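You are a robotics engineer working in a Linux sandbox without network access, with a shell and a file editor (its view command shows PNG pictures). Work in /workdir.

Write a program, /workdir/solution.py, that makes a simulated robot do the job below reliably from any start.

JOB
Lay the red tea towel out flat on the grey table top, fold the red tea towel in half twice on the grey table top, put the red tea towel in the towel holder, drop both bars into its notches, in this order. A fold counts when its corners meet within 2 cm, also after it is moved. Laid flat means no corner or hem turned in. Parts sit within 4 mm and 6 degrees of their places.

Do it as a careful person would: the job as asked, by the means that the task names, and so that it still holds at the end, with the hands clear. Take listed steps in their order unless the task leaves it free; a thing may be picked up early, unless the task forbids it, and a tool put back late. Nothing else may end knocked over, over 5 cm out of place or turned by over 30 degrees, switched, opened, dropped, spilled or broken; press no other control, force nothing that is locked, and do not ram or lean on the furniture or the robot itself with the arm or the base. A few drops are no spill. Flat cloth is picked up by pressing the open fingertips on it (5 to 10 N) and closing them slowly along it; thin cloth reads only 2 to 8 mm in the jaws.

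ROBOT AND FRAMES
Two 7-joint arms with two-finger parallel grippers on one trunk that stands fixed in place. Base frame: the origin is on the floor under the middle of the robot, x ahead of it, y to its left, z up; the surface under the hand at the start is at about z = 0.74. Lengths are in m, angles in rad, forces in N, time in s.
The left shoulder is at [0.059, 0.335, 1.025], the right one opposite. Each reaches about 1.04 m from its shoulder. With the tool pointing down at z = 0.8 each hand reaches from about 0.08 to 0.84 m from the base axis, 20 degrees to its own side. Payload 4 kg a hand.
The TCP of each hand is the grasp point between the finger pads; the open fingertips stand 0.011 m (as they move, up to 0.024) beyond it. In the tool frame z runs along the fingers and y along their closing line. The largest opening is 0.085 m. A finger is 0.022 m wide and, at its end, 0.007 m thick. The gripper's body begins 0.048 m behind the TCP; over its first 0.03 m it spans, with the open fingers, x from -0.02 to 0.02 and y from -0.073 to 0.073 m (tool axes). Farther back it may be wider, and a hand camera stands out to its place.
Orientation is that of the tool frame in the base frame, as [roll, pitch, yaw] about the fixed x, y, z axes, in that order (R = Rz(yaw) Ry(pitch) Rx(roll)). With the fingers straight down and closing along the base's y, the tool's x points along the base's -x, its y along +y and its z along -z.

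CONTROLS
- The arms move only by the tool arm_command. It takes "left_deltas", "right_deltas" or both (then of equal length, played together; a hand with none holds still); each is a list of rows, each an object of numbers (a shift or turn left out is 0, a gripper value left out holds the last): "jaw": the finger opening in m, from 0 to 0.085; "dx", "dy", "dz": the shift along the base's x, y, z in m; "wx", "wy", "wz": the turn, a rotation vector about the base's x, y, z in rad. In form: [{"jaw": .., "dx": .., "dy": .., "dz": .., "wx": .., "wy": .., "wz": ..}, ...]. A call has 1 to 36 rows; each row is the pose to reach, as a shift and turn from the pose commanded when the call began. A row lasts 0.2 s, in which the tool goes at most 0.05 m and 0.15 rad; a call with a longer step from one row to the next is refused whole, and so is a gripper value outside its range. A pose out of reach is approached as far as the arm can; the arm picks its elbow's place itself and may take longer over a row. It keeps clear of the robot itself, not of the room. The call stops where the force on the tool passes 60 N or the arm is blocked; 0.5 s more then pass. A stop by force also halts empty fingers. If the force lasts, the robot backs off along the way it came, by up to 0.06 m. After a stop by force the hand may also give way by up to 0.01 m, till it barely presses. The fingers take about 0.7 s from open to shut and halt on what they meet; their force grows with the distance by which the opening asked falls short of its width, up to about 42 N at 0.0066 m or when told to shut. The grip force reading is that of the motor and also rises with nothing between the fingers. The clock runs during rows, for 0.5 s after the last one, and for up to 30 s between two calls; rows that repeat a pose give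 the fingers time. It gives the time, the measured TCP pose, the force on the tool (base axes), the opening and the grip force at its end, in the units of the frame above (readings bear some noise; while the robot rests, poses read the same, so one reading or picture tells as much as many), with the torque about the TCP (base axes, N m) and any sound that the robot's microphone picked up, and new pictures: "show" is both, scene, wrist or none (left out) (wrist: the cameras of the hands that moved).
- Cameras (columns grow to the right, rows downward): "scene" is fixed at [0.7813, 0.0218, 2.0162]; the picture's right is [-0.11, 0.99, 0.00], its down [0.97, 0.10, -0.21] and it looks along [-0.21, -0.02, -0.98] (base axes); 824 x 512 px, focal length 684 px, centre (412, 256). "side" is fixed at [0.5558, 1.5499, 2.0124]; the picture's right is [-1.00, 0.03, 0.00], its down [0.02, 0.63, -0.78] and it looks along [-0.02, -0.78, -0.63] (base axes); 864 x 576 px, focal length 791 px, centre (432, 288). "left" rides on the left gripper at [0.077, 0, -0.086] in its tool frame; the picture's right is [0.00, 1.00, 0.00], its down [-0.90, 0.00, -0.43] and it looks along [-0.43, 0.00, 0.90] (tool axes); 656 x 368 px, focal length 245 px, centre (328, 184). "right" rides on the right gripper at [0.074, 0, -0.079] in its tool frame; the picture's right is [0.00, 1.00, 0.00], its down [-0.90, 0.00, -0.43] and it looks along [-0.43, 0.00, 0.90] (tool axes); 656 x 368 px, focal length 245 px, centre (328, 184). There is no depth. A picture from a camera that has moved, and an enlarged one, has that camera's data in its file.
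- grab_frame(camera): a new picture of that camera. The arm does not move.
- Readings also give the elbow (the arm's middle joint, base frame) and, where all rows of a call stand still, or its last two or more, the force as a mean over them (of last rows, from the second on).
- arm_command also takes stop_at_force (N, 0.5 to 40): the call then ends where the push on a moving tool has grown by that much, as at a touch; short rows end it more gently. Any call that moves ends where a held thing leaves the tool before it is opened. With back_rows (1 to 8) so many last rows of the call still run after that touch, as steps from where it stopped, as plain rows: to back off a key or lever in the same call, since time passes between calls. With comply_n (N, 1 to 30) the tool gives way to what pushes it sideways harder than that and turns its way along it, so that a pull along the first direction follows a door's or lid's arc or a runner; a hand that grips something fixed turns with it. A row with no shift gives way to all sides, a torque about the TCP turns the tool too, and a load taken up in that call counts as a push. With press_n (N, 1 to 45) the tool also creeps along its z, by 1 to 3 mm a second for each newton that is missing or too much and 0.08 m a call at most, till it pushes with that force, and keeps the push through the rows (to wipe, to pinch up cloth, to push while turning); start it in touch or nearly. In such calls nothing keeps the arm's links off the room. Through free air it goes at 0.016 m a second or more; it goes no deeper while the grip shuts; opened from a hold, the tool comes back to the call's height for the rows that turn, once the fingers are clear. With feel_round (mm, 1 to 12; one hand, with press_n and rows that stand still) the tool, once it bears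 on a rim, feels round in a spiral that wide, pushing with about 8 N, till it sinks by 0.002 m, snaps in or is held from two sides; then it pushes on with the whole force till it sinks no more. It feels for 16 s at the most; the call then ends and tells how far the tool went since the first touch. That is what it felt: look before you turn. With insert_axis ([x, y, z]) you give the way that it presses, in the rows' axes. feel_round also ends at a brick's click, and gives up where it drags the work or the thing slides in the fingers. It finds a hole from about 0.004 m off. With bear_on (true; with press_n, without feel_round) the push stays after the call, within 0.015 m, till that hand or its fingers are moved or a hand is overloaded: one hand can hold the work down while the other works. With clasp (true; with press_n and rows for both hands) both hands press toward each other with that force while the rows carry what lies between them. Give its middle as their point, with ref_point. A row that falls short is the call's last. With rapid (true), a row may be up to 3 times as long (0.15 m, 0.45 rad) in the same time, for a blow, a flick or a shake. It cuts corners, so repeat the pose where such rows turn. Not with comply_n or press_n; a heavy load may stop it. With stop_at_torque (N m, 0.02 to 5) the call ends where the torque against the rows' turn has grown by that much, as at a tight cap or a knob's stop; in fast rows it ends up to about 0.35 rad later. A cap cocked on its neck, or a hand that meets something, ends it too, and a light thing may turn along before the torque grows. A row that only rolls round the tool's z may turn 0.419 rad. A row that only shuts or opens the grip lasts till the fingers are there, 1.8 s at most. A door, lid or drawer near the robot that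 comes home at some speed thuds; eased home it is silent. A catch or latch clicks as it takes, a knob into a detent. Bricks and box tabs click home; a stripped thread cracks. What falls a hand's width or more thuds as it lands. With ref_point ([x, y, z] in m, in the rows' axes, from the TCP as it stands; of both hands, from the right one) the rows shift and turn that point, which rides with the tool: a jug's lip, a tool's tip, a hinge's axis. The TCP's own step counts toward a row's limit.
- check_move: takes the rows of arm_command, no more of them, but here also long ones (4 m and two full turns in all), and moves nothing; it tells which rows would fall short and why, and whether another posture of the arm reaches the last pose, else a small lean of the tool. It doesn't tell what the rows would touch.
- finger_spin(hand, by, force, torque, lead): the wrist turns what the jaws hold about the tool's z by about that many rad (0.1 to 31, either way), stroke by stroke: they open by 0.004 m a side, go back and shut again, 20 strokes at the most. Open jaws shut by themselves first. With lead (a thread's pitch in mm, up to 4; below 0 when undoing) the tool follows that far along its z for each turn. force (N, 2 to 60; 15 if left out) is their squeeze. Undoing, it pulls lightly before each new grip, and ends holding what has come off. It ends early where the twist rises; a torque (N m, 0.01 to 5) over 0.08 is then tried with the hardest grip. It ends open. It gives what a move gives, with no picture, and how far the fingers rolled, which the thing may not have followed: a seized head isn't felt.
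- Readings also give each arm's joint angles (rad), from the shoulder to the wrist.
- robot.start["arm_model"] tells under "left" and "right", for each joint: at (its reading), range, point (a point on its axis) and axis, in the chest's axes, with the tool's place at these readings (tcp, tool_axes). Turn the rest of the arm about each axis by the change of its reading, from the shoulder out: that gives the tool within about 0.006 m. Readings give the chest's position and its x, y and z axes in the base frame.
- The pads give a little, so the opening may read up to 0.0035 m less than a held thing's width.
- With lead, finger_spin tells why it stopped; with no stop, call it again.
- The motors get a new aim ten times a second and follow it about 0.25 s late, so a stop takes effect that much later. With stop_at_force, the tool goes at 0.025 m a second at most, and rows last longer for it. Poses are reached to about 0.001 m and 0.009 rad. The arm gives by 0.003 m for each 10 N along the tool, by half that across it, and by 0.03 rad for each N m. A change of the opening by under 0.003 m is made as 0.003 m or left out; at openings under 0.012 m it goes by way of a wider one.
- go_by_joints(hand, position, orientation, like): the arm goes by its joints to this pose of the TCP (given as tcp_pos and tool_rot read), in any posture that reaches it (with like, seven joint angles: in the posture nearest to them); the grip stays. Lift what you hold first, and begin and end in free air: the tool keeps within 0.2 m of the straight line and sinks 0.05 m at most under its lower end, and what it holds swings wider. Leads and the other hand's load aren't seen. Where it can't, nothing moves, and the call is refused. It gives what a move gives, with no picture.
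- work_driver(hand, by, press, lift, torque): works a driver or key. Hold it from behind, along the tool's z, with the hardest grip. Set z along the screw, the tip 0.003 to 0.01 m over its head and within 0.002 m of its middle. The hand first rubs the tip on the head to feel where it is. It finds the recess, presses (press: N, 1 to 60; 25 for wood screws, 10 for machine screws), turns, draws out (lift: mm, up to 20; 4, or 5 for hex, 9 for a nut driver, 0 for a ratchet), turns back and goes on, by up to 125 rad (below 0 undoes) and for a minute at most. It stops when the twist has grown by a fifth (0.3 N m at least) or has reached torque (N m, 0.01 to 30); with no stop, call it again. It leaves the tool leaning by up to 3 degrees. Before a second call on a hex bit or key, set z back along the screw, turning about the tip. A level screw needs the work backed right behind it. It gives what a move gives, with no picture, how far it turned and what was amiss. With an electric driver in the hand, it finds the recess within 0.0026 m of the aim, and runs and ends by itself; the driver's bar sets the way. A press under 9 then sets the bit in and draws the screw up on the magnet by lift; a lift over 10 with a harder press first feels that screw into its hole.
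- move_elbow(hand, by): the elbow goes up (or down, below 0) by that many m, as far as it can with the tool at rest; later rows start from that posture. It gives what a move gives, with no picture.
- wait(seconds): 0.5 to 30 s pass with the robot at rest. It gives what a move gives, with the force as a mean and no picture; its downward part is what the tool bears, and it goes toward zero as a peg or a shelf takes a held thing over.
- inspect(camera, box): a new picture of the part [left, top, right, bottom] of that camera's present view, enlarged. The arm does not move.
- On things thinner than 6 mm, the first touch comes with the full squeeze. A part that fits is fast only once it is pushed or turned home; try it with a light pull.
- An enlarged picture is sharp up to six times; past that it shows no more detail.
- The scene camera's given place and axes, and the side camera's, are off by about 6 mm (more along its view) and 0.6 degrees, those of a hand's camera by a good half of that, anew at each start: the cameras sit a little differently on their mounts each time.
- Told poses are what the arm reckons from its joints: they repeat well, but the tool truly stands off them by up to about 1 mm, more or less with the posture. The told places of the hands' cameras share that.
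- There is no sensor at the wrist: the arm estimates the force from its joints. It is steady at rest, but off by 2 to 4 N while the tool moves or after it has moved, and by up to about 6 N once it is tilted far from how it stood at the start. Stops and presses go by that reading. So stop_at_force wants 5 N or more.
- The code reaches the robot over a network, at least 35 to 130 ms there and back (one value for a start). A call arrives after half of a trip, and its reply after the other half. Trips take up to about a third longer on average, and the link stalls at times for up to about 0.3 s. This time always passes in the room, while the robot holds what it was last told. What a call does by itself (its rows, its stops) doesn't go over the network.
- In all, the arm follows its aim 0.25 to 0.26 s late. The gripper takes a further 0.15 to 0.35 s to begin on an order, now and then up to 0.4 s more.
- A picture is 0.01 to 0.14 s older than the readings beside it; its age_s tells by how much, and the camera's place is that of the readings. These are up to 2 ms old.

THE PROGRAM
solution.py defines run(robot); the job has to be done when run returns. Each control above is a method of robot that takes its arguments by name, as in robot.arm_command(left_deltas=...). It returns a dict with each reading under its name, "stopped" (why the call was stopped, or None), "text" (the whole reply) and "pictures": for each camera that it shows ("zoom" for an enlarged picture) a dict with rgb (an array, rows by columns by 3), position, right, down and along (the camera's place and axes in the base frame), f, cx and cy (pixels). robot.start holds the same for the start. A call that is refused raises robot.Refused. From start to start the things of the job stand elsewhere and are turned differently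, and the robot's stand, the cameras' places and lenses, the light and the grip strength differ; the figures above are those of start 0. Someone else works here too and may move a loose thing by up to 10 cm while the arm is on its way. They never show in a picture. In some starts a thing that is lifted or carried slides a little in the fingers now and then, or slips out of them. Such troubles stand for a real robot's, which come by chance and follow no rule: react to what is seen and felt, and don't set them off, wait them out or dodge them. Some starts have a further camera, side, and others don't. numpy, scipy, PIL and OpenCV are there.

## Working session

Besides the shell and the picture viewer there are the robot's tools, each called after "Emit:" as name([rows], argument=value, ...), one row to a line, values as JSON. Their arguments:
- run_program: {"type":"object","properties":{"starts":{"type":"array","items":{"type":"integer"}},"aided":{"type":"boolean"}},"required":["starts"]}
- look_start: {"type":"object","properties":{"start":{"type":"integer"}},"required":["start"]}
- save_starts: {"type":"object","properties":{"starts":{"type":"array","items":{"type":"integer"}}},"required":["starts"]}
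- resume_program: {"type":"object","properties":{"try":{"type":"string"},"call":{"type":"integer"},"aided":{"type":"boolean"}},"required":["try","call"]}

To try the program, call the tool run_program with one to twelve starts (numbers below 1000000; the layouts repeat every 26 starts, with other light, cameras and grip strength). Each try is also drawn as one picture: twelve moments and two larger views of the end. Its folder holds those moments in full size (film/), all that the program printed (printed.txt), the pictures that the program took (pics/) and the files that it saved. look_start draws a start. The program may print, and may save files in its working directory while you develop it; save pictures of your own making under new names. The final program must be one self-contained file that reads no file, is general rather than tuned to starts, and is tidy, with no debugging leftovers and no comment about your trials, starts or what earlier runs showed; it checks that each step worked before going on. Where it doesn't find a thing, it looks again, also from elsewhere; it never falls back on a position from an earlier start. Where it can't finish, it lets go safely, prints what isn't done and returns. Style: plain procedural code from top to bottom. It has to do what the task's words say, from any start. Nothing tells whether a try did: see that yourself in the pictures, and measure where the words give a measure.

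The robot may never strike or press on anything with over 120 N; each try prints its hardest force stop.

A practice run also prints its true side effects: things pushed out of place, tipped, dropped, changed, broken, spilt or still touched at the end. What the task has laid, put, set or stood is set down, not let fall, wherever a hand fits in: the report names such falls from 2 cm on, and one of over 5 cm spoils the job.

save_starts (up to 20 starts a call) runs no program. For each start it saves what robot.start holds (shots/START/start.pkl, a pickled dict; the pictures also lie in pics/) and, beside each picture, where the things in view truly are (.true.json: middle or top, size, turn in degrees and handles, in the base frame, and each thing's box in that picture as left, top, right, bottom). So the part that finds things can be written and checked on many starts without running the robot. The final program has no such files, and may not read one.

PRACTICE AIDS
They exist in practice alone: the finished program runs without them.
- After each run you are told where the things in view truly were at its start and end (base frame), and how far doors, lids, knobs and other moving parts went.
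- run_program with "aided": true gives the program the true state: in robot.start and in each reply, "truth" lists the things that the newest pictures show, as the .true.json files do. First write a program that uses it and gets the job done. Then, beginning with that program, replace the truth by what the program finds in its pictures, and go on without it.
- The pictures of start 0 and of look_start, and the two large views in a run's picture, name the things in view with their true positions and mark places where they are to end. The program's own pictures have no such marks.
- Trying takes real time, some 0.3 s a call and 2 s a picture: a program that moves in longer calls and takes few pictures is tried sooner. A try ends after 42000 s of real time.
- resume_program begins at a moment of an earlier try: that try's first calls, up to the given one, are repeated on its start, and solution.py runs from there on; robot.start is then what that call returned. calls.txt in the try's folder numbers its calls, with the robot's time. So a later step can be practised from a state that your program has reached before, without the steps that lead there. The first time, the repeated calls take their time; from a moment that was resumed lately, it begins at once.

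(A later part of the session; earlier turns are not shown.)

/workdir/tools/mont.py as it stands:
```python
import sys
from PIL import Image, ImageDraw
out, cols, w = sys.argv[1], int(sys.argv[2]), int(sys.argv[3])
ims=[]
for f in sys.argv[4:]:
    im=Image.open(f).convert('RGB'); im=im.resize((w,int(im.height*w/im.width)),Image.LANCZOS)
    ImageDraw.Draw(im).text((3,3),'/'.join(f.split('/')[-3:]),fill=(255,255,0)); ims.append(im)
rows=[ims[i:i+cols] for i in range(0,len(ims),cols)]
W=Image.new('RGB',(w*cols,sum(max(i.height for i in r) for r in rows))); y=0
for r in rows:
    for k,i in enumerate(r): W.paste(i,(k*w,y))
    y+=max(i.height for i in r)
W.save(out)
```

```bash
cd /workdir; cat find.py; cat bars.py; cat main.py; cat dev.py; cat tools/solution_045.py; cat tools/last.sh
```

```text
# ---------------------------------------------------------------- finding the table, the holder and the bars

def ramp(values, zero, one):
    return np.clip((values - zero) / (one - zero), 0.0, 1.0)


def looks_like(rgb, shown):
    """How much each place looks like the table, the holder's pale wood and a bar's dark wood, from 0 to 1."""
    red, yellow, light = tints(rgb, shown)
    return {"table": ramp(np.hypot(red, yellow), 0.13, 0.07) * ramp(np.abs(light), 0.7, 0.45),
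            "holder": ramp(yellow, 0.08, 0.42) * ramp(red, 0.8, 0.6),
            "bar": ramp(red, 0.1, 0.3) * ramp(red, 0.95, 0.75) * ramp(light, -0.05, -0.3) * ramp(yellow - 0.5 * red, 0.25, 0.15)}


def table_edge(pics, low, high, axis, sign):
    """Where between low and high the grey top begins (sign 1) or ends (sign -1) along x (axis 0) or y (axis 1); None if not seen."""
    cell, steps, seen = 0.002, 0.0, 0.0
    for pic in pics:
        rgb, shown = from_above(pic, low, high, 0.0, cell)
        if shown.sum() > 500:
            rgb = cv2.blur(rgb, (7, 1) if axis == 0 else (1, 7))
            grey, plain = looks_like(rgb, shown)["table"] > 0.3, tints(rgb, shown)[0] < 0.4
            tone, grey, plain, shown = (np.moveaxis(a, axis, 0)[::-sign] for a in (np.log(rgb + 6.0), grey, plain, shown))
            shown = ndimage.binary_erosion(shown[:-4] & shown[4:], np.ones((1, 9)))
            change = np.minimum(np.linalg.norm(tone[4:] - tone[:-4], axis=2), 0.15)
            steps, seen = steps + (change * (shown & grey[:-4] & plain[4:])).sum(1), seen + shown.sum(1)
    rows = np.arange(low[axis], high[axis], cell)[::-sign][2:-2]
    step = steps / np.maximum(seen, 100) * np.ones(len(rows))
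    sharp = np.flatnonzero(step > max(0.05, 0.7 * step.max()))
    return float(np.mean(rows[sharp[sharp < sharp[0] + 5]])) if len(sharp) else None


def best_match(pic, kind, low, high, height, shape, ring, angles):
    """Candidates (score, x, y, angle), the best first, for a filled rectangle of that kind with a clear ring round it."""
    cell = 0.004
    rgb, shown = from_above(pic, low, high, height, cell)
    likeness = looks_like(cv2.GaussianBlur(rgb, (0, 0), 0.5), shown)[kind].astype(np.float32)
    field = np.where(shown, likeness - 0.5, 0.0).astype(np.float32)
    reach = np.arange(-(k := int(norm(shape) / 2 / cell) + 8), k + 1) * cell
    x, y = np.meshgrid(reach, reach, indexing="ij")
    scores = []
    for angle in angles:
        out = np.maximum(np.abs(x * math.cos(angle) + y * math.sin(angle)) - shape[0] / 2, np.abs(y * math.cos(angle) - x * math.sin(angle)) - shape[1] / 2)
        inside, outside = (out < 0) & (out > -0.012), (out > 0.004) & (out < 0.004 + ring)
        scores.append(cv2.filter2D(field, -1, (inside / inside.sum() - outside / outside.sum()).astype(np.float32), borderType=cv2.BORDER_CONSTANT))
    score, turned = np.max(scores, 0), np.argmax(scores, 0)
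    peaks = np.argwhere((score == ndimage.maximum_filter(score, 7)) & (score > 0.3))
    return sorted(((score[i, j], low[0] + i * cell, low[1] + j * cell, angles[turned[i, j]]) for i, j in peaks), reverse=True)


def placed(pose, points):
    """Points given in a thing's own axes, in the base frame."""
    return pose[:2] + np.outer(points[:, 0], along(pose[2])) + np.outer(points[:, 1], across(along(pose[2])))


def fit_edges(pic, kind, pose, model):
    """Refines a pose (x, y, angle, height of the foot) by edge points (u, v, top, bottom, outward u, outward v); None if they don't fit."""
    pose, model, eye = np.array(pose, float), np.array(model, float), np.array(pic["position"])
    rgb, shown = from_above(pic, pose[:2] - 0.3, pose[:2] + 0.3, 0.0, 0.004)
    for reach in (0.021, 0.006, 0.003):
        steps = np.arange(-reach - 0.003, reach + 0.0031, 0.00025)
        points, normals = placed(pose, model), placed(np.r_[0.0, 0.0, pose[2]], model[:, 4:])
        z = TOP + np.where(np.sum((eye[:2] - points) * normals, 1) < 0, model[:, 2], model[:, 3])
        xy = points[:, None] + steps[:, None] * normals[:, None]
        colours, free = sample(pic, np.dstack([xy, np.broadcast_to(z[:, None] + pose[3], xy.shape[:2])]))
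        like = looks_like(np.vstack([colours.reshape(-1, 3), rgb[shown]]), np.r_[np.zeros(free.size, bool), np.ones(shown.sum(), bool)])
        like = like[kind][:free.size].reshape(free.shape)
        slope = np.abs(ndimage.gaussian_filter1d(colours[..., 0] - colours[..., 2], 3, axis=1, order=1, mode="nearest"))
        edge = (slope / (np.median(slope.max(1)) + 1e-6))[:, 12:-12] * ramp(like[:, :-24] - like[:, 24:], 0.1, 0.4)
        edge *= free[:, :-24] & free[:, 24:]
        good = edge.max(1) > 0.35
        if min(np.sum(good & (model[:, 4:] @ side > 0.5)) for side in ((1, 0), (-1, 0), (0, 1), (0, -1))) < 3:
            return None
        rays = ((points + steps[12:-12][edge.argmax(1)][:, None] * normals - eye[:2]) / (eye[2] - z - pose[3])[:, None])[good]

        def misfit(p):
            return np.sum((eye[:2] + rays * (eye[2] - z[good] - p[3])[:, None] - placed(p, model[good])) * normals[good], 1)

        fit = optimize.least_squares(misfit, pose, loss="soft_l1" if reach > 0.01 else "cauchy", f_scale=0.0006)
        pose = fit.x
    S["fit"] = (kind, int(good.sum()), len(good), round(float(np.median(np.abs(fit.fun))), 5))
    return pose if np.median(np.abs(fit.fun)) < 0.0012 and good.mean() > 0.35 else None


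def rough_holder(pic, low, high):
    """The holder's pose (x, y, angle of its short sides, 0), or None."""
    found = best_match(pic, "holder", low, high, RIM, HOLDER, 0.016, np.radians(np.arange(-45, 46, 3)))
    return np.r_[found[0][1:], 0.0] if found else None


def exact_holder(pic, pose):
    clear = [v for v in np.linspace(-0.156, 0.156, 53) if abs(abs(v) - NOTCH_AT - 0.003) > 0.032]
    model = [(s * HOLDER[0] / 2, v, RIM, 0.0, s, 0) for s in (-1, 1) for v in clear]
    model += [(u, s * HOLDER[1] / 2, RIM, 0.0, 0, s) for s in (-1, 1) for u in np.linspace(-0.11, 0.11, 25)]
    return fit_edges(pic, "holder", pose, model)


def rough_bars(pic, low, high):
    """The poses (x, y, angle, height of the foot) of the bars that the picture shows, the plainest first."""
    found, bars = [], []
    for foot in (0.0, 0.02, NOTCH_FLOOR - 0.004, 0.055):
        matches = best_match(pic, "bar", low, high, foot + CAP / 2, (BAR, SHAFT), 0.008, np.radians(np.arange(-88, 91, 2)))
        found += [(*match, foot) for match in matches]
    for score, *pose in sorted(found, reverse=True):
        if score > 0.42 and all(abs((pose[:2] - b[:2]) @ across(along(b[2]))) > 0.025 or abs(wrap(pose[2] - b[2], math.pi)) > 0.4 for b in bars):
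            bars.append(np.array(pose))
    return bars[:2]


def exact_bar(pic, pose):
    model = [(u, s * SHAFT / 2, (CAP + SHAFT) / 2, (CAP - SHAFT) / 2, 0, s) for s in (-1, 1) for u in np.linspace(-0.105, 0.105, 12)]
    model += [(s * BAR / 2, v, CAP - 0.001, 0.001, s, 0) for s in (-1, 1) for v in np.linspace(-0.007, 0.007, 10)]
    return fit_edges(pic, "bar", pose, model)
# ---------------------------------------------------------------- the bars

def box_corners(pose, size, height):
    """The corners of a level rectangle round a pose."""
    return [at(p, height) for p in placed(pose, np.array([[-1, -1], [-1, 1], [1, 1], [1, -1]]) * size / 2)]


def see_holder():
    """Measures the holder from above with the right hand's camera; gives its pose and the enlarged picture."""
    for tries in range(5):
        guess = S["holder"]
        jaw = 0.0 if holds("right") else 0.085
        pic = look({"right": {**over("right", guess[:2], math.pi, 0.44 + 0.02 * tries, 0.22), "jaw": jaw}})["right"]
        pose = rough_holder(pic, guess[:2] - 0.35, guess[:2] + 0.35)
        if pose is not None and norm(pose[:2] - guess[:2]) < 0.025:
            pic = enlarged("right", pic, box_corners(pose, HOLDER + (0.13, 0.08), RIM))
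            exact = exact_holder(pic, pose)
            keep("holder", pic["rgb"]); dump("holder", pic); log("holder", pose, exact is not None and exact.round(4).tolist(), S.get("fit"), truth_of("towel holder"))
            if exact is not None:
                S["holder"] = np.r_[exact[:3], 0.0]
                return S["holder"], pic
        elif pose is None:
            pose = rough_holder(grab("scene"), *EVERYWHERE)
        S["holder"] = guess if pose is None else pose
    raise Trouble("the holder is not found")


def notch_line(holder, side):
    """The pose of a bar that sits in the holder's left (side 1) or right (side -1) pair of notches."""
    return np.r_[holder[:2] + side * NOTCH_AT * across(along(holder[2])), holder[2], NOTCH_FLOOR - (CAP - SHAFT) / 2]


def lies_on(bar, line):
    return norm(bar[:2] - line[:2]) < 0.05 and abs((bar[:2] - line[:2]) @ across(along(line[2]))) < 0.015 and abs(wrap(bar[2] - line[2], math.pi)) < 0.1


def sits(bar, line):
    """Whether a measured bar lies where a seated one does."""
    if bar is None:
        return False
    off = np.r_[(bar - line)[:2] @ turn([0, 0, line[2]])[:2, :2], wrap(bar[2] - line[2], math.pi), bar[3] - line[3]]
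    log("seated?", off.round(4).tolist(), S.get("fit"))
    return bool(np.all(np.abs(off) < [0.003, 0.004, 0.025, 0.005]))


def loose_bars(holder, taken):
    """Yields rough poses of bars that are not in their notches, looking in one place after the other."""
    for offset in ((-0.2, 0.0), (0.0, 0.0), None, (-0.1, 0.25), (0.2, 0.0)):
        if offset is None:
            bars = rough_bars(grab("scene"), *EVERYWHERE)
        else:
            xy = holder[:2] + offset
            bars = rough_bars(look({"right": {**over("right", xy, math.pi, 0.4), "jaw": 0.05}})["right"], xy - 0.35, xy + 0.35)
        log("bars at", offset, [b.round(3).tolist() for b in bars])
        yield from (bar for bar in sorted(bars, key=lambda b: (b[3] < 0.03, b[0])) if not any(lies_on(bar, line) for line in taken))


def see_bar(guess):
    """Measures a bar from close above; None if it is not there."""
    for _ in range(3):
        yaw = math.pi + wrap(guess[2] + math.pi / 2, math.pi)
        pic = look({"right": {**over("right", guess[:2], yaw, guess[3] + 0.24, 0.1), "jaw": 0.05}})["right"]
        bars = rough_bars(pic, guess[:2] - 0.28, guess[:2] + 0.28)
        bar = min(bars, key=lambda b: norm(b[:2] - guess[:2]) + 2 * abs((b[:2] - guess[:2]) @ across(along(guess[2]))), default=None)
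        if bar is None:
            return None
        if norm(bar[:2] - guess[:2]) < 0.025:
            pic = enlarged("right", pic, box_corners(bar, np.array([BAR + 0.07, 0.12]), bar[3]))
            exact = exact_bar(pic, bar)
            keep("bar", pic["rgb"]); dump("bar", pic); log("bar", bar, exact is not None and exact.round(4).tolist(), S.get("fit"), truth_of("dark wooden bar"))
            if exact is not None:
                return np.r_[exact[:3], exact[3] if exact[3] > 0.006 else 0.0]
        guess = bar
    return None


def bar_grip(pose, yaw, offset, pitch, lift=0.0):
    """The hand's goal on a bar's shaft, so far from its middle and leaning along it by pitch."""
    tip = at(pose[:2] + offset * along(yaw), pose[3] + CAP / 2 + lift) + (0.008 - 0.008 * abs(pitch)) * tool_axes(yaw, pitch * along(yaw))[:, 2]
    return {"tip": tip, "yaw": yaw, "lean": pitch * along(yaw)}


def plan_grip(bar, line, holder):
    """Yaws at the bar and at its notches, offset and pitch with which the arm reaches both and the fingers clear the prongs."""
    prongs = placed(holder, np.array([(u * HOLDER[0] / 2, v * NOTCH_AT + w) for u in (-1, 1) for v in (-1, 1) for w in (-0.02, 0.0, 0.02)]))
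    plans = []
    for yaws in ((wrap(bar[2], math.pi) + i * math.pi, line[2] + j * math.pi) for i in range(3) for j in range(3)):
        for offset in np.linspace(-0.06, 0.06, 13):
            near = np.abs((prongs - bar[:2] - offset * along(yaws[0])) @ np.array([along(yaws[0]), across(along(yaws[0]))]).T)
            touches = np.any((near[:, 0] < 0.026) & (near[:, 1] < 0.054))
            for pitch in np.linspace(-0.5, 0.5, 11):
                plans.append((abs(offset) * 8 + abs(pitch) + touches + 0.05 * abs(yaws[0] - yaws[1]) + 0.1 * abs(yaws[1] - math.pi), *yaws, offset, pitch))
    for _, first, second, offset, pitch in sorted(plans):
        goals = [bar_grip(pose, yaw, offset, pitch, lift) for pose, yaw in ((bar, first), (line, second)) for lift in (0.0, 0.08)]
        spans = [posture("right", g["tip"], tool_axes(g["yaw"], g["lean"])) for g in goals]
        if all(0.277 < s < 0.71 and b < 1.88 for s, b in spans) and all(yaw_room("right", g["tip"], g["yaw"]) > 0.3 for g in goals):
            return first, second, offset, pitch
    raise Retry("a bar is out of reach")


def lower(goal):
    """Lowers the right hand gently to its goal; gives by how much something keeps it higher."""
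    move({"right": goal}, speed=0.02, stop_at_force=6)
    return tip_of("right")[2] - goal["tip"][2]


def check_bar_held():
    if not SHAFT - 0.005 < width("right") < SHAFT + 0.002:
        raise Retry("the bar is not in the hand")


def rise(height):
    move({"right": {"tip": at(S["right"]["tip"], max(height, S["right"]["tip"][2] - TOP))}})


def set_bar(bar, side):
    """Takes a bar and lowers it into a pair of notches, shifting it lengthwise if an end cap lands on the prongs."""
    line = notch_line(S["holder"], side)
    first, second, offset, pitch = plan_grip(bar, line, S["holder"])
    log("plan", first, second, offset, pitch)
    move({"right": [{**bar_grip(bar, first, offset, pitch, 0.09), "jaw": 0.026}, bar_grip(bar, first, offset, pitch, 0.025)]})
    if lower(bar_grip(bar, first, offset, pitch)) > 0.005:
        raise Retry("the fingers met something beside the bar")
    move({"right": [{"jaw": 0.0}, {}, {}, {}]})
    check_bar_held()
    carry = CARRY - line[3]
    pic = move({"right": [bar_grip(bar, first, offset, pitch, max(0.01, CARRY - bar[3])), bar_grip(line, second, offset, pitch, carry)]},
               speed=0.12, show="wrist")["pictures"]["right"]
    check_bar_held()
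    seen = rough_holder(pic, line[:2] - 0.35, line[:2] + 0.35)
    log("holder still?", None if seen is None else (seen - S["holder"]).round(3).tolist(), truth_of("dark wooden bar"))
    if seen is None or norm(seen[:2] - S["holder"][:2]) > 0.012 or abs(seen[2] - S["holder"][2]) > 0.06:
        line = notch_line(see_holder()[0], side)
        second += wrap(line[2] - second, math.pi)
    move({"right": [bar_grip(line, second, offset, pitch, carry), bar_grip(line, second, offset, pitch, 0.032)]}, speed=0.12)
    check_bar_held()
    heights = []
    for shift in (0.0, 0.003, -0.003, 0.006, -0.006, 0.01, -0.01, 0.0):
        goal = bar_grip(line, second, offset + shift, pitch)
        if heights:
            move({"right": [{"tip": S["right"]["tip"] + 0.005 * UP}, {"tip": goal["tip"] + (heights[-1] + 0.005) * UP}]})
        heights.append(lower(goal)); log("shift", shift, "high", heights[-1])
        if heights[-1] < max(0.007, heights[0] - 0.006):
            return


def drop_bars():
    """Goes on until the pictures show a bar seated in each pair of notches."""
    for _ in range(8):
        try:
            holder, pic = see_holder()
            lines = {side: notch_line(holder, side) for side in (-1, 1)}
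            bars = rough_bars(pic, holder[:2] - 0.25, holder[:2] + 0.25)
            seated = [side for side, line in lines.items() if sits(exact_bar(pic, line), line)]
            taken = [side for side, line in lines.items() if side in seated or any(lies_on(bar, line) for bar in bars)]
            if len(taken) == 2:
                seated += [side for side in taken if side not in seated and sits(see_bar(lines[side]), lines[side])]
            log("seated", seated, "taken", taken)
            if len(seated) == 2:
                return
            side = next(s for s in lines if s not in (seated if len(taken) == 2 else taken))
            guesses = [lines[side]] if side in taken else loose_bars(holder, [lines[s] for s in taken])
            bar = next((b for b in map(see_bar, guesses) if b is not None), None)
            if bar is None:
                raise Retry("no loose bar is seen")
            set_bar(bar, side)
        except Retry as why:
            log("again:", str(why)[:70])
            if holds("right"):
                lower({"tip": at(S["right"]["tip"], 0.003)})
        move({"right": [{"jaw": 0.026}, {}, {}, {}]})
        rise(0.14)
    raise Trouble("the bars are not both in their notches")
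# ---------------------------------------------------------------- the job

def find_holder():
    """Finds the holder roughly in the first pictures, or else in new ones with the hands moved aside."""
    pics = [S["now"]["pictures"][name] for name in ("scene", "right", "left")]
    for y in (0.45, 0.15, None):
        for pic in pics:
            if (pose := rough_holder(pic, *EVERYWHERE)) is not None:
                return pose
        if y is not None:
            pics = list(look({h: {"tip": at([0.4, SIDE[h] * y], 0.4), "yaw": math.pi} for h in HANDS}).values()) + [grab("scene")]
    raise Trouble("the holder is not found")


def table_edges(pics):
    x, y = S["holder"][:2]
    return np.array([table_edge(pics, (0.12, y + 0.26), (x - 0.1, y + 0.7), 0, 1),
                     table_edge(pics, (x - 0.2, y + 0.55), (x + 0.25, y + 1.0), 1, -1)], float)


def set_zone(near, left, right):
    S["wall"] = left - TABLE[1]
    S["table"] = {"near": near, "front": max(near + 0.035, 0.37), "far": near + TABLE[0], "left": left, "right": right,
                  "middle": max((left + right) / 2, right + LONG / 2 + 0.025)}


def find_zone(scene):
    """Finds the table's near and left edges and the room that holder and bars leave; an edge counts once two looks agree on it."""
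    x, y = S["holder"][:2]
    seen = [table_edges([scene])]
    near, left = np.where(np.isnan(seen[0]), (x - 0.3, y + 0.8), seen[0])
    set_zone(near, left, y + HOLDER[1] / 2)
    edges = np.full(2, np.nan)
    for step in (0.1, 0.03, 0.17, 0.0):
        seen.append(table_edges(survey_pictures(S["table"]["front"] + step)))
        edges = np.where(np.isnan(edges) & (np.abs(seen[-1] - seen[:-1]) < 0.035).any(0), seen[-1], edges)
        log("edges", seen[0], seen[-1])
        if not np.isnan(edges).any():
            break
    else:
        raise Trouble("the table's edges are not found")
    xy = S["holder"][:2] - [0.12, 0.0]
    pic = look({"right": over("right", xy, math.pi, 0.47)})["right"]
    pose = rough_holder(pic, xy - 0.4, xy + 0.4)
    S["holder"] = S["holder"] if pose is None else pose
    ends = [bar[1] + abs(math.sin(bar[2])) * BAR / 2 for bar in rough_bars(pic, xy - 0.4, xy + 0.4)]
    set_zone(*edges, max([p[1] for p in box_corners(S["holder"], HOLDER, 0.0)] + ends))
    log("zone", {k: round(float(v), 3) for k, v in S["table"].items()}, S["holder"], np.array(ends))
import time, pickle, os, re
T0=time.time()
START=int(re.search(r'start(\d+)',os.getcwd()).group(1)) if 'start' in os.getcwd() else -1
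def log(*a):
    with open('log.txt','a') as f: print(*[np.round(x,3).tolist() if isinstance(x,np.ndarray) else round(x,4) if isinstance(x,float) else x for x in a],file=f)
def begin(robot):
    S['robot']=robot; note(robot.start); S['arms']=robot.start['arm_model']
    for h in HANDS: read_hand(h)
    S['cams']=dict(robot.start.get('pictures') or {})
def cam(name):
    if name not in S['cams']:
        S['cams'][name]=note(S['robot'].grab_frame(camera=name))['pictures'][name]
    return S['cams'][name]
def thing(name,key=None):
    return [t for t in S['truth'] if t['name']==name and (key is None or key in t)]
def tc(): return np.array(thing('red tea towel')[0]['own_corners'])
def st(tag):
    n=S['now']; t=thing('red tea towel') if 'truth' in S else None
    log(f"[{tag}] t={n['time_s']} real={time.time()-T0:.0f}", *(f"{h[0]}:{np.round(tip_of(h),3).tolist()} y{math.degrees(S[h]['yaw']):.0f} w={n[h+'_width']} F={n[h+'_contact_force']}" for h in HANDS))
    if t and tag[0]!='_': log('      ',t[0]['own_corners'],t[0]['lies_open'],t[0]['top_z'], {k:v for k,v in t[0].items() if k not in ('name','centre','corners','top_z','own_corners','lies_open','box')} or '')
NS=[0]
def keep(tag,rgb):
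    NS[0]+=1; cv2.imwrite(f'v{NS[0]:02d}_{tag}.jpg',np.clip(rgb,0,255).astype(np.uint8)[...,::-1],[cv2.IMWRITE_JPEG_QUALITY,90])
def zoom(name,c,r,tag=None):
    if name=='side' and 'side' not in S['cams']: name='scene'
    pic=cam(name); u=project(pic,c); k=pic['f']*r/((np.array(c)-pic['position'])@pic['along']); h,w=pic['rgb'].shape[:2]
    b=[max(0,u[0]-k*w/h),max(0,u[1]-k),min(w,u[0]+k*w/h),min(h,u[1]+k)]
    try: p=note(S['robot'].inspect(camera=name,box=[int(x) for x in b]))['pictures']['zoom']
    except Exception as e: log('zoom failed',e); return None
    if tag: keep(tag,p['rgb'])
    return p
def snap(name,tag=None):
    p=note(S['robot'].grab_frame(camera=name))['pictures'][name]
    if tag: keep(tag,p['rgb'])
    return p
def draw(view,tips=(),marks=()):
    im=np.ascontiguousarray(np.clip(view['rgb'],0,255).astype(np.uint8)); im[~view['known']]//=3
    P=lambda p:tuple(int(round(x)) for x in ((np.asarray(p)[:2]-view['low'])/view['cell'])[::-1])
    for p,f in zip(view['outline'][::2],view['free'][::2]): cv2.circle(im,P(p),0,(0,255,0) if f else (255,0,255))
    for t in tips:
        for e in t['edges']: cv2.line(im,P(t['point']),P(t['point']+0.03*e),(0,0,255),1)
        cv2.putText(im,f"{math.degrees(t['angle']):.0f} b{t['blunt']*1000:.0f} w{t['weave']:.1f} {t['runs'][0]*100:.0f}/{t['runs'][1]*100:.0f}",(min(P(t['point'])[0],im.shape[1]-140),P(t['point'])[1]),0,0.45,(0,255,255) if t['clean'] else (255,255,0),1)
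    for m in marks: cv2.circle(im,P(m),4,(0,255,255),1)
    return im
def show(tag,view,tips=(),marks=(),pics=None):
    if view is None: log('no view',tag); return
    if 'truth' in S and thing('red tea towel'): marks=list(marks)+list(tc())
    keep(tag,draw(view,tips,marks))
    if pics: pickle.dump((pics,S.get('truth')),open(f'v{NS[0]:02d}_{tag}.pkl','wb'))
def jaws(h,tag):
    if not P.get('jaws'): return
    p=note(S['robot'].inspect(camera=h,box=[228,150,428,262]))['pictures']['zoom']; keep(tag+h[0],p['rgb'])
P=dict(ease=0.003,gapo=0.04,lift0=0.02,tilt0=0.0,gapi=0.054,swing=0.0,twist0=0.4,twist=0.25,taut=0.0,tries=9,carry=0.07,gap2=0.054,in2=0.017,out2=0.02,ahead=0.6,cdepth=0.027,inset1=0.014,short1=0.024,leanf=0.15,leann=0.3,inset2=0.025,depth2=0.042,outer2=0.008,short2=0.034,hem=0.034,over1=0.0,land1=0.012,open1=0.04,sweep1=0.0,side=0.035,over2=0.0,push2=8,land2=0.018,open2=0.05,sweep2=0.0,jaws=0,rounds=4,snaps=0,sweep=1,until=170,lays=1)
def set_table(tb):
    near=tb[0]-0.345; S['wall']=tb[1]-0.499
    S['table']=dict(right=tb[1]-0.134,near=near,far=tb[0]+0.345,left=tb[1]+0.499,middle=tb[1]+0.183,front=max(near+0.035,0.37))
def gaps():
    if 'truth' not in S or not thing('red tea towel'): return ''
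    c=tc(); return np.round([norm(c[i]-c[j]) for i,j in ((0,1),(3,2),(0,3),(1,2),(0,2),(1,3))],3)
def truth_of(name):
    return [(t['centre'],t['yaw'],t.get('tilt')) for t in thing(name,'centre')] if 'truth' in S else ''
def dump(tag,pic):
    pickle.dump((pic,S.get('truth')),open(f'v{NS[0]:02d}_{tag}.pkl','wb'))
def restore(robot,folder,jaws=None):
    import ast
    S['robot']=robot; note(robot.start); S['cams']={}; S['arms']=robot.start.get('arm_model') or pickle.load(open('/workdir/shots/13/start.pkl','rb'))['arm_model']
    for h in HANDS:
        read_hand(h); S[h]['jaw']=0.0 if width(h)<0.012 else None
    lines=open(f'/workdir/runs/{folder}/log.txt').read().split('\n')
    z=[l for l in lines if l.startswith('zone')][0]
    S['table']=ast.literal_eval(z[5:z.index('}')+1]); S['holder']=np.array(ast.literal_eval(z[z.index('}')+2:z.index(']')+1]))
    S['wall']=S['table']['left']-TABLE[1]
    m=[np.array(ast.literal_eval(l[6:l.index(']')+1])) for l in lines if l.startswith('mount')]
    if m: S['mount']=dict(zip(HANDS,m)); S['calibrated']=True
    with open('log.txt','a') as f:
        print(z,file=f)
        for l in lines:
            if l.startswith('mount'): print(l,file=f)
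TR=[]
def trace(rows,options):
    n=S['now']; TR.append((rows,{k:v for k,v in options.items()},{k:v for k,v in n.items() if k.endswith(('angles','elbow','tcp_pos','tool_rot')) or k=='time_s'}))
    pickle.dump(TR,open('joints.pkl','wb'))
def watch(hand,course):
    low,high=np.transpose(S['arms'][hand]['range']); room=np.minimum(course-low,high-course).min(0); w=wall_gap(hand,course)
    if room.min()<0.05 or w<0.03: log('   watch',hand,'joint',int(room.argmin())+1,float(room.min()),'wall',float(w))
for f in ('core','find','cloth','fold','bars','main','dev','exp'): exec(open(f'/workdir/{f}.py').read())
def run(robot):
    begin(robot); P['snaps']=0; P['tries']=8
    if START in (0,3,7): P.update(tilt0=0.15,swing=-0.5)
    try:
        S['holder']=find_holder(); find_zone(robot.start['pictures']['scene'])
        box=lay_flat(); log('FLAT')
        first_fold(box); log('FOLD1')
        box=measure(survey(),0.004)
        guess=second_fold(box); log('FOLD2')
        see_holder()
        box=see_stack(*guess); st('stack')
        into_holder(box); log('IN')
        see_stack(S['holder'][:2],along(S['holder'][2]-math.pi/2),0.008); st('in')
        drop_bars(); log('BARS')
    except (Trouble,Retry) as why: log('TROUBLE',why)
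    st('end'); log('gaps',gaps(),truth_of('towel holder'),truth_of('dark wooden bar'))
cd /workdir; date; d=$(ls -td runs/0* | head -1); echo $d; tail -n +4 $d/log.txt | grep -v -E "${3:-^   tight}" | cut -c1-200; python3 tools/mont.py /tmp/m.jpg ${1:-4} ${2:-450} $d/v*.jpg
```

```bash
cd /workdir
bash tools/last.sh 4 480; cat queue.txt
```

```text
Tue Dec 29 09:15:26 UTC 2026
runs/049_start13
VARIANT x=1
box [0.456, 0.19] 90.0 0.4936 0.1783 0.0079 0.0062 [0.001, 0.008, 0.003, 0.004] [0.501, 0.19] free 1.0
ends [0.55, -0.041] [0.551, 0.42]
   elbow left 0.414 0.199 0.18 1.6 None
   elbow left 0.414 -0.6514 -0.646 4.5 None
[shut] t=215.8 real=105 l:[0.531, -0.042, 0.743] y270 w=0.0033 F=[1.9, 1.4, 6.7] r:[0.369, -0.359, 0.99] y180 w=0.0852 F=[-2.0, 1.2, -0.6]
       [[0.372, 0.436, 0.754], [0.376, 0.43, 0.751], [0.379, -0.06, 0.741], [0.379, -0.056, 0.743]] 0.5 0.754 
[door] t=219.1 real=148 l:[0.469, 0.19, 0.915] y180 w=0.0027 F=[-0.1, -1.6, 1.3] r:[0.37, -0.359, 0.99] y180 w=0.0852 F=[-1.6, 0.9, -1.3]
       [[0.372, 0.436, 0.754], [0.376, 0.43, 0.751], [0.44, 0.128, 0.768], [0.429, 0.138, 0.776]] 0.3 0.927 
[door] t=222.8 real=192 l:[0.529, 0.418, 0.755] y90 w=0.0027 F=[-1.8, -0.4, 1.0] r:[0.37, -0.359, 0.99] y180 w=0.0852 F=[-1.1, 1.2, -1.0]
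       [[0.37, 0.436, 0.754], [0.374, 0.431, 0.75], [0.38, 0.381, 0.751], [0.386, 0.372, 0.747]] 0.26 0.779 
[rough] t=232.2 real=232 l:[0.462, 0.303, 0.935] y270 w=0.0852 F=[-2.3, 0.6, -0.2] r:[0.37, -0.359, 0.99] y180 w=0.0852 F=[-1.1, 0.6, 0.2]
       [[0.37, 0.436, 0.754], [0.375, 0.431, 0.75], [0.381, 0.383, 0.751], [0.386, 0.372, 0.747]] 0.27 0.779 
pair [0.552, 0.42] C [0.548, 0.214]
[shut] t=240.5 real=300 l:[0.53, 0.419, 0.745] y270 w=0.0048 F=[1.8, -0.6, 7.3] r:[0.521, 0.215, 0.747] y90 w=0.0036 F=[1.5, 1.2, 7.2]
       [[0.37, 0.434, 0.754], [0.374, 0.429, 0.75], [0.381, 0.383, 0.75], [0.386, 0.37, 0.746]] 0.24 0.774 
   off right 0.0081  []
[hang] t=244.8 real=367 l:[0.454, 0.21, 0.946] y270 w=0.0024 F=[-0.3, 1.3, -0.1] r:[0.452, 0.007, 0.943] y90 w=0.0021 F=[-1.9, 0.9, -1.5]
       [[0.445, 0.099, 0.752], [0.446, 0.093, 0.749], [0.438, 0.201, 0.786], [0.452, 0.213, 0.783]] 0.12 0.959 
gaps [0.007, 0.019, 0.118, 0.114, 0.108, 0.125]
[over] t=247.7 real=409 l:[0.239, 0.208, 0.819] y270 w=0.0024 F=[-0.7, 0.5, -0.1] r:[0.24, 0.009, 0.821] y90 w=0.0021 F=[-2.1, 0.9, -1.3]
       [[0.32, 0.055, 0.751], [0.317, 0.049, 0.749], [0.22, 0.201, 0.661], [0.222, 0.209, 0.657]] 0.14 0.835 
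[laid] t=250.9 real=449 l:[0.583, 0.209, 0.753] y270 w=0.0024 F=[-1.4, 0.7, 0.9] r:[0.582, 0.009, 0.752] y90 w=0.0021 F=[-1.3, 0.3, -0.6]
       [[0.557, 0.045, 0.743], [0.553, 0.044, 0.741], [0.425, 0.208, 0.752], [0.427, 0.22, 0.751]] 0.28 0.774 
gaps [0.005, 0.012, 0.218, 0.208, 0.21, 0.217]
gaps [0.005, 0.012, 0.218, 0.208, 0.21, 0.217]
box [0.506, 0.074] -92.5 0.2904 0.1737 0.0219 0.0157 [0.003, 0.001, 0.03, 0.019] [0.31, 0.193] free 1.0
[stack] t=260.0 real=486 l:[0.39, 0.538, 0.99] y180 w=0.0303 F=[0.1, 0.3, -0.5] r:[0.501, 0.108, 0.953] y180 w=0.0852 F=[-1.4, 1.0, -0.4]
       [[0.557, 0.045, 0.743], [0.553, 0.044, 0.741], [0.425, 0.208, 0.752], [0.427, 0.22, 0.751]] 0.29 0.775 
```

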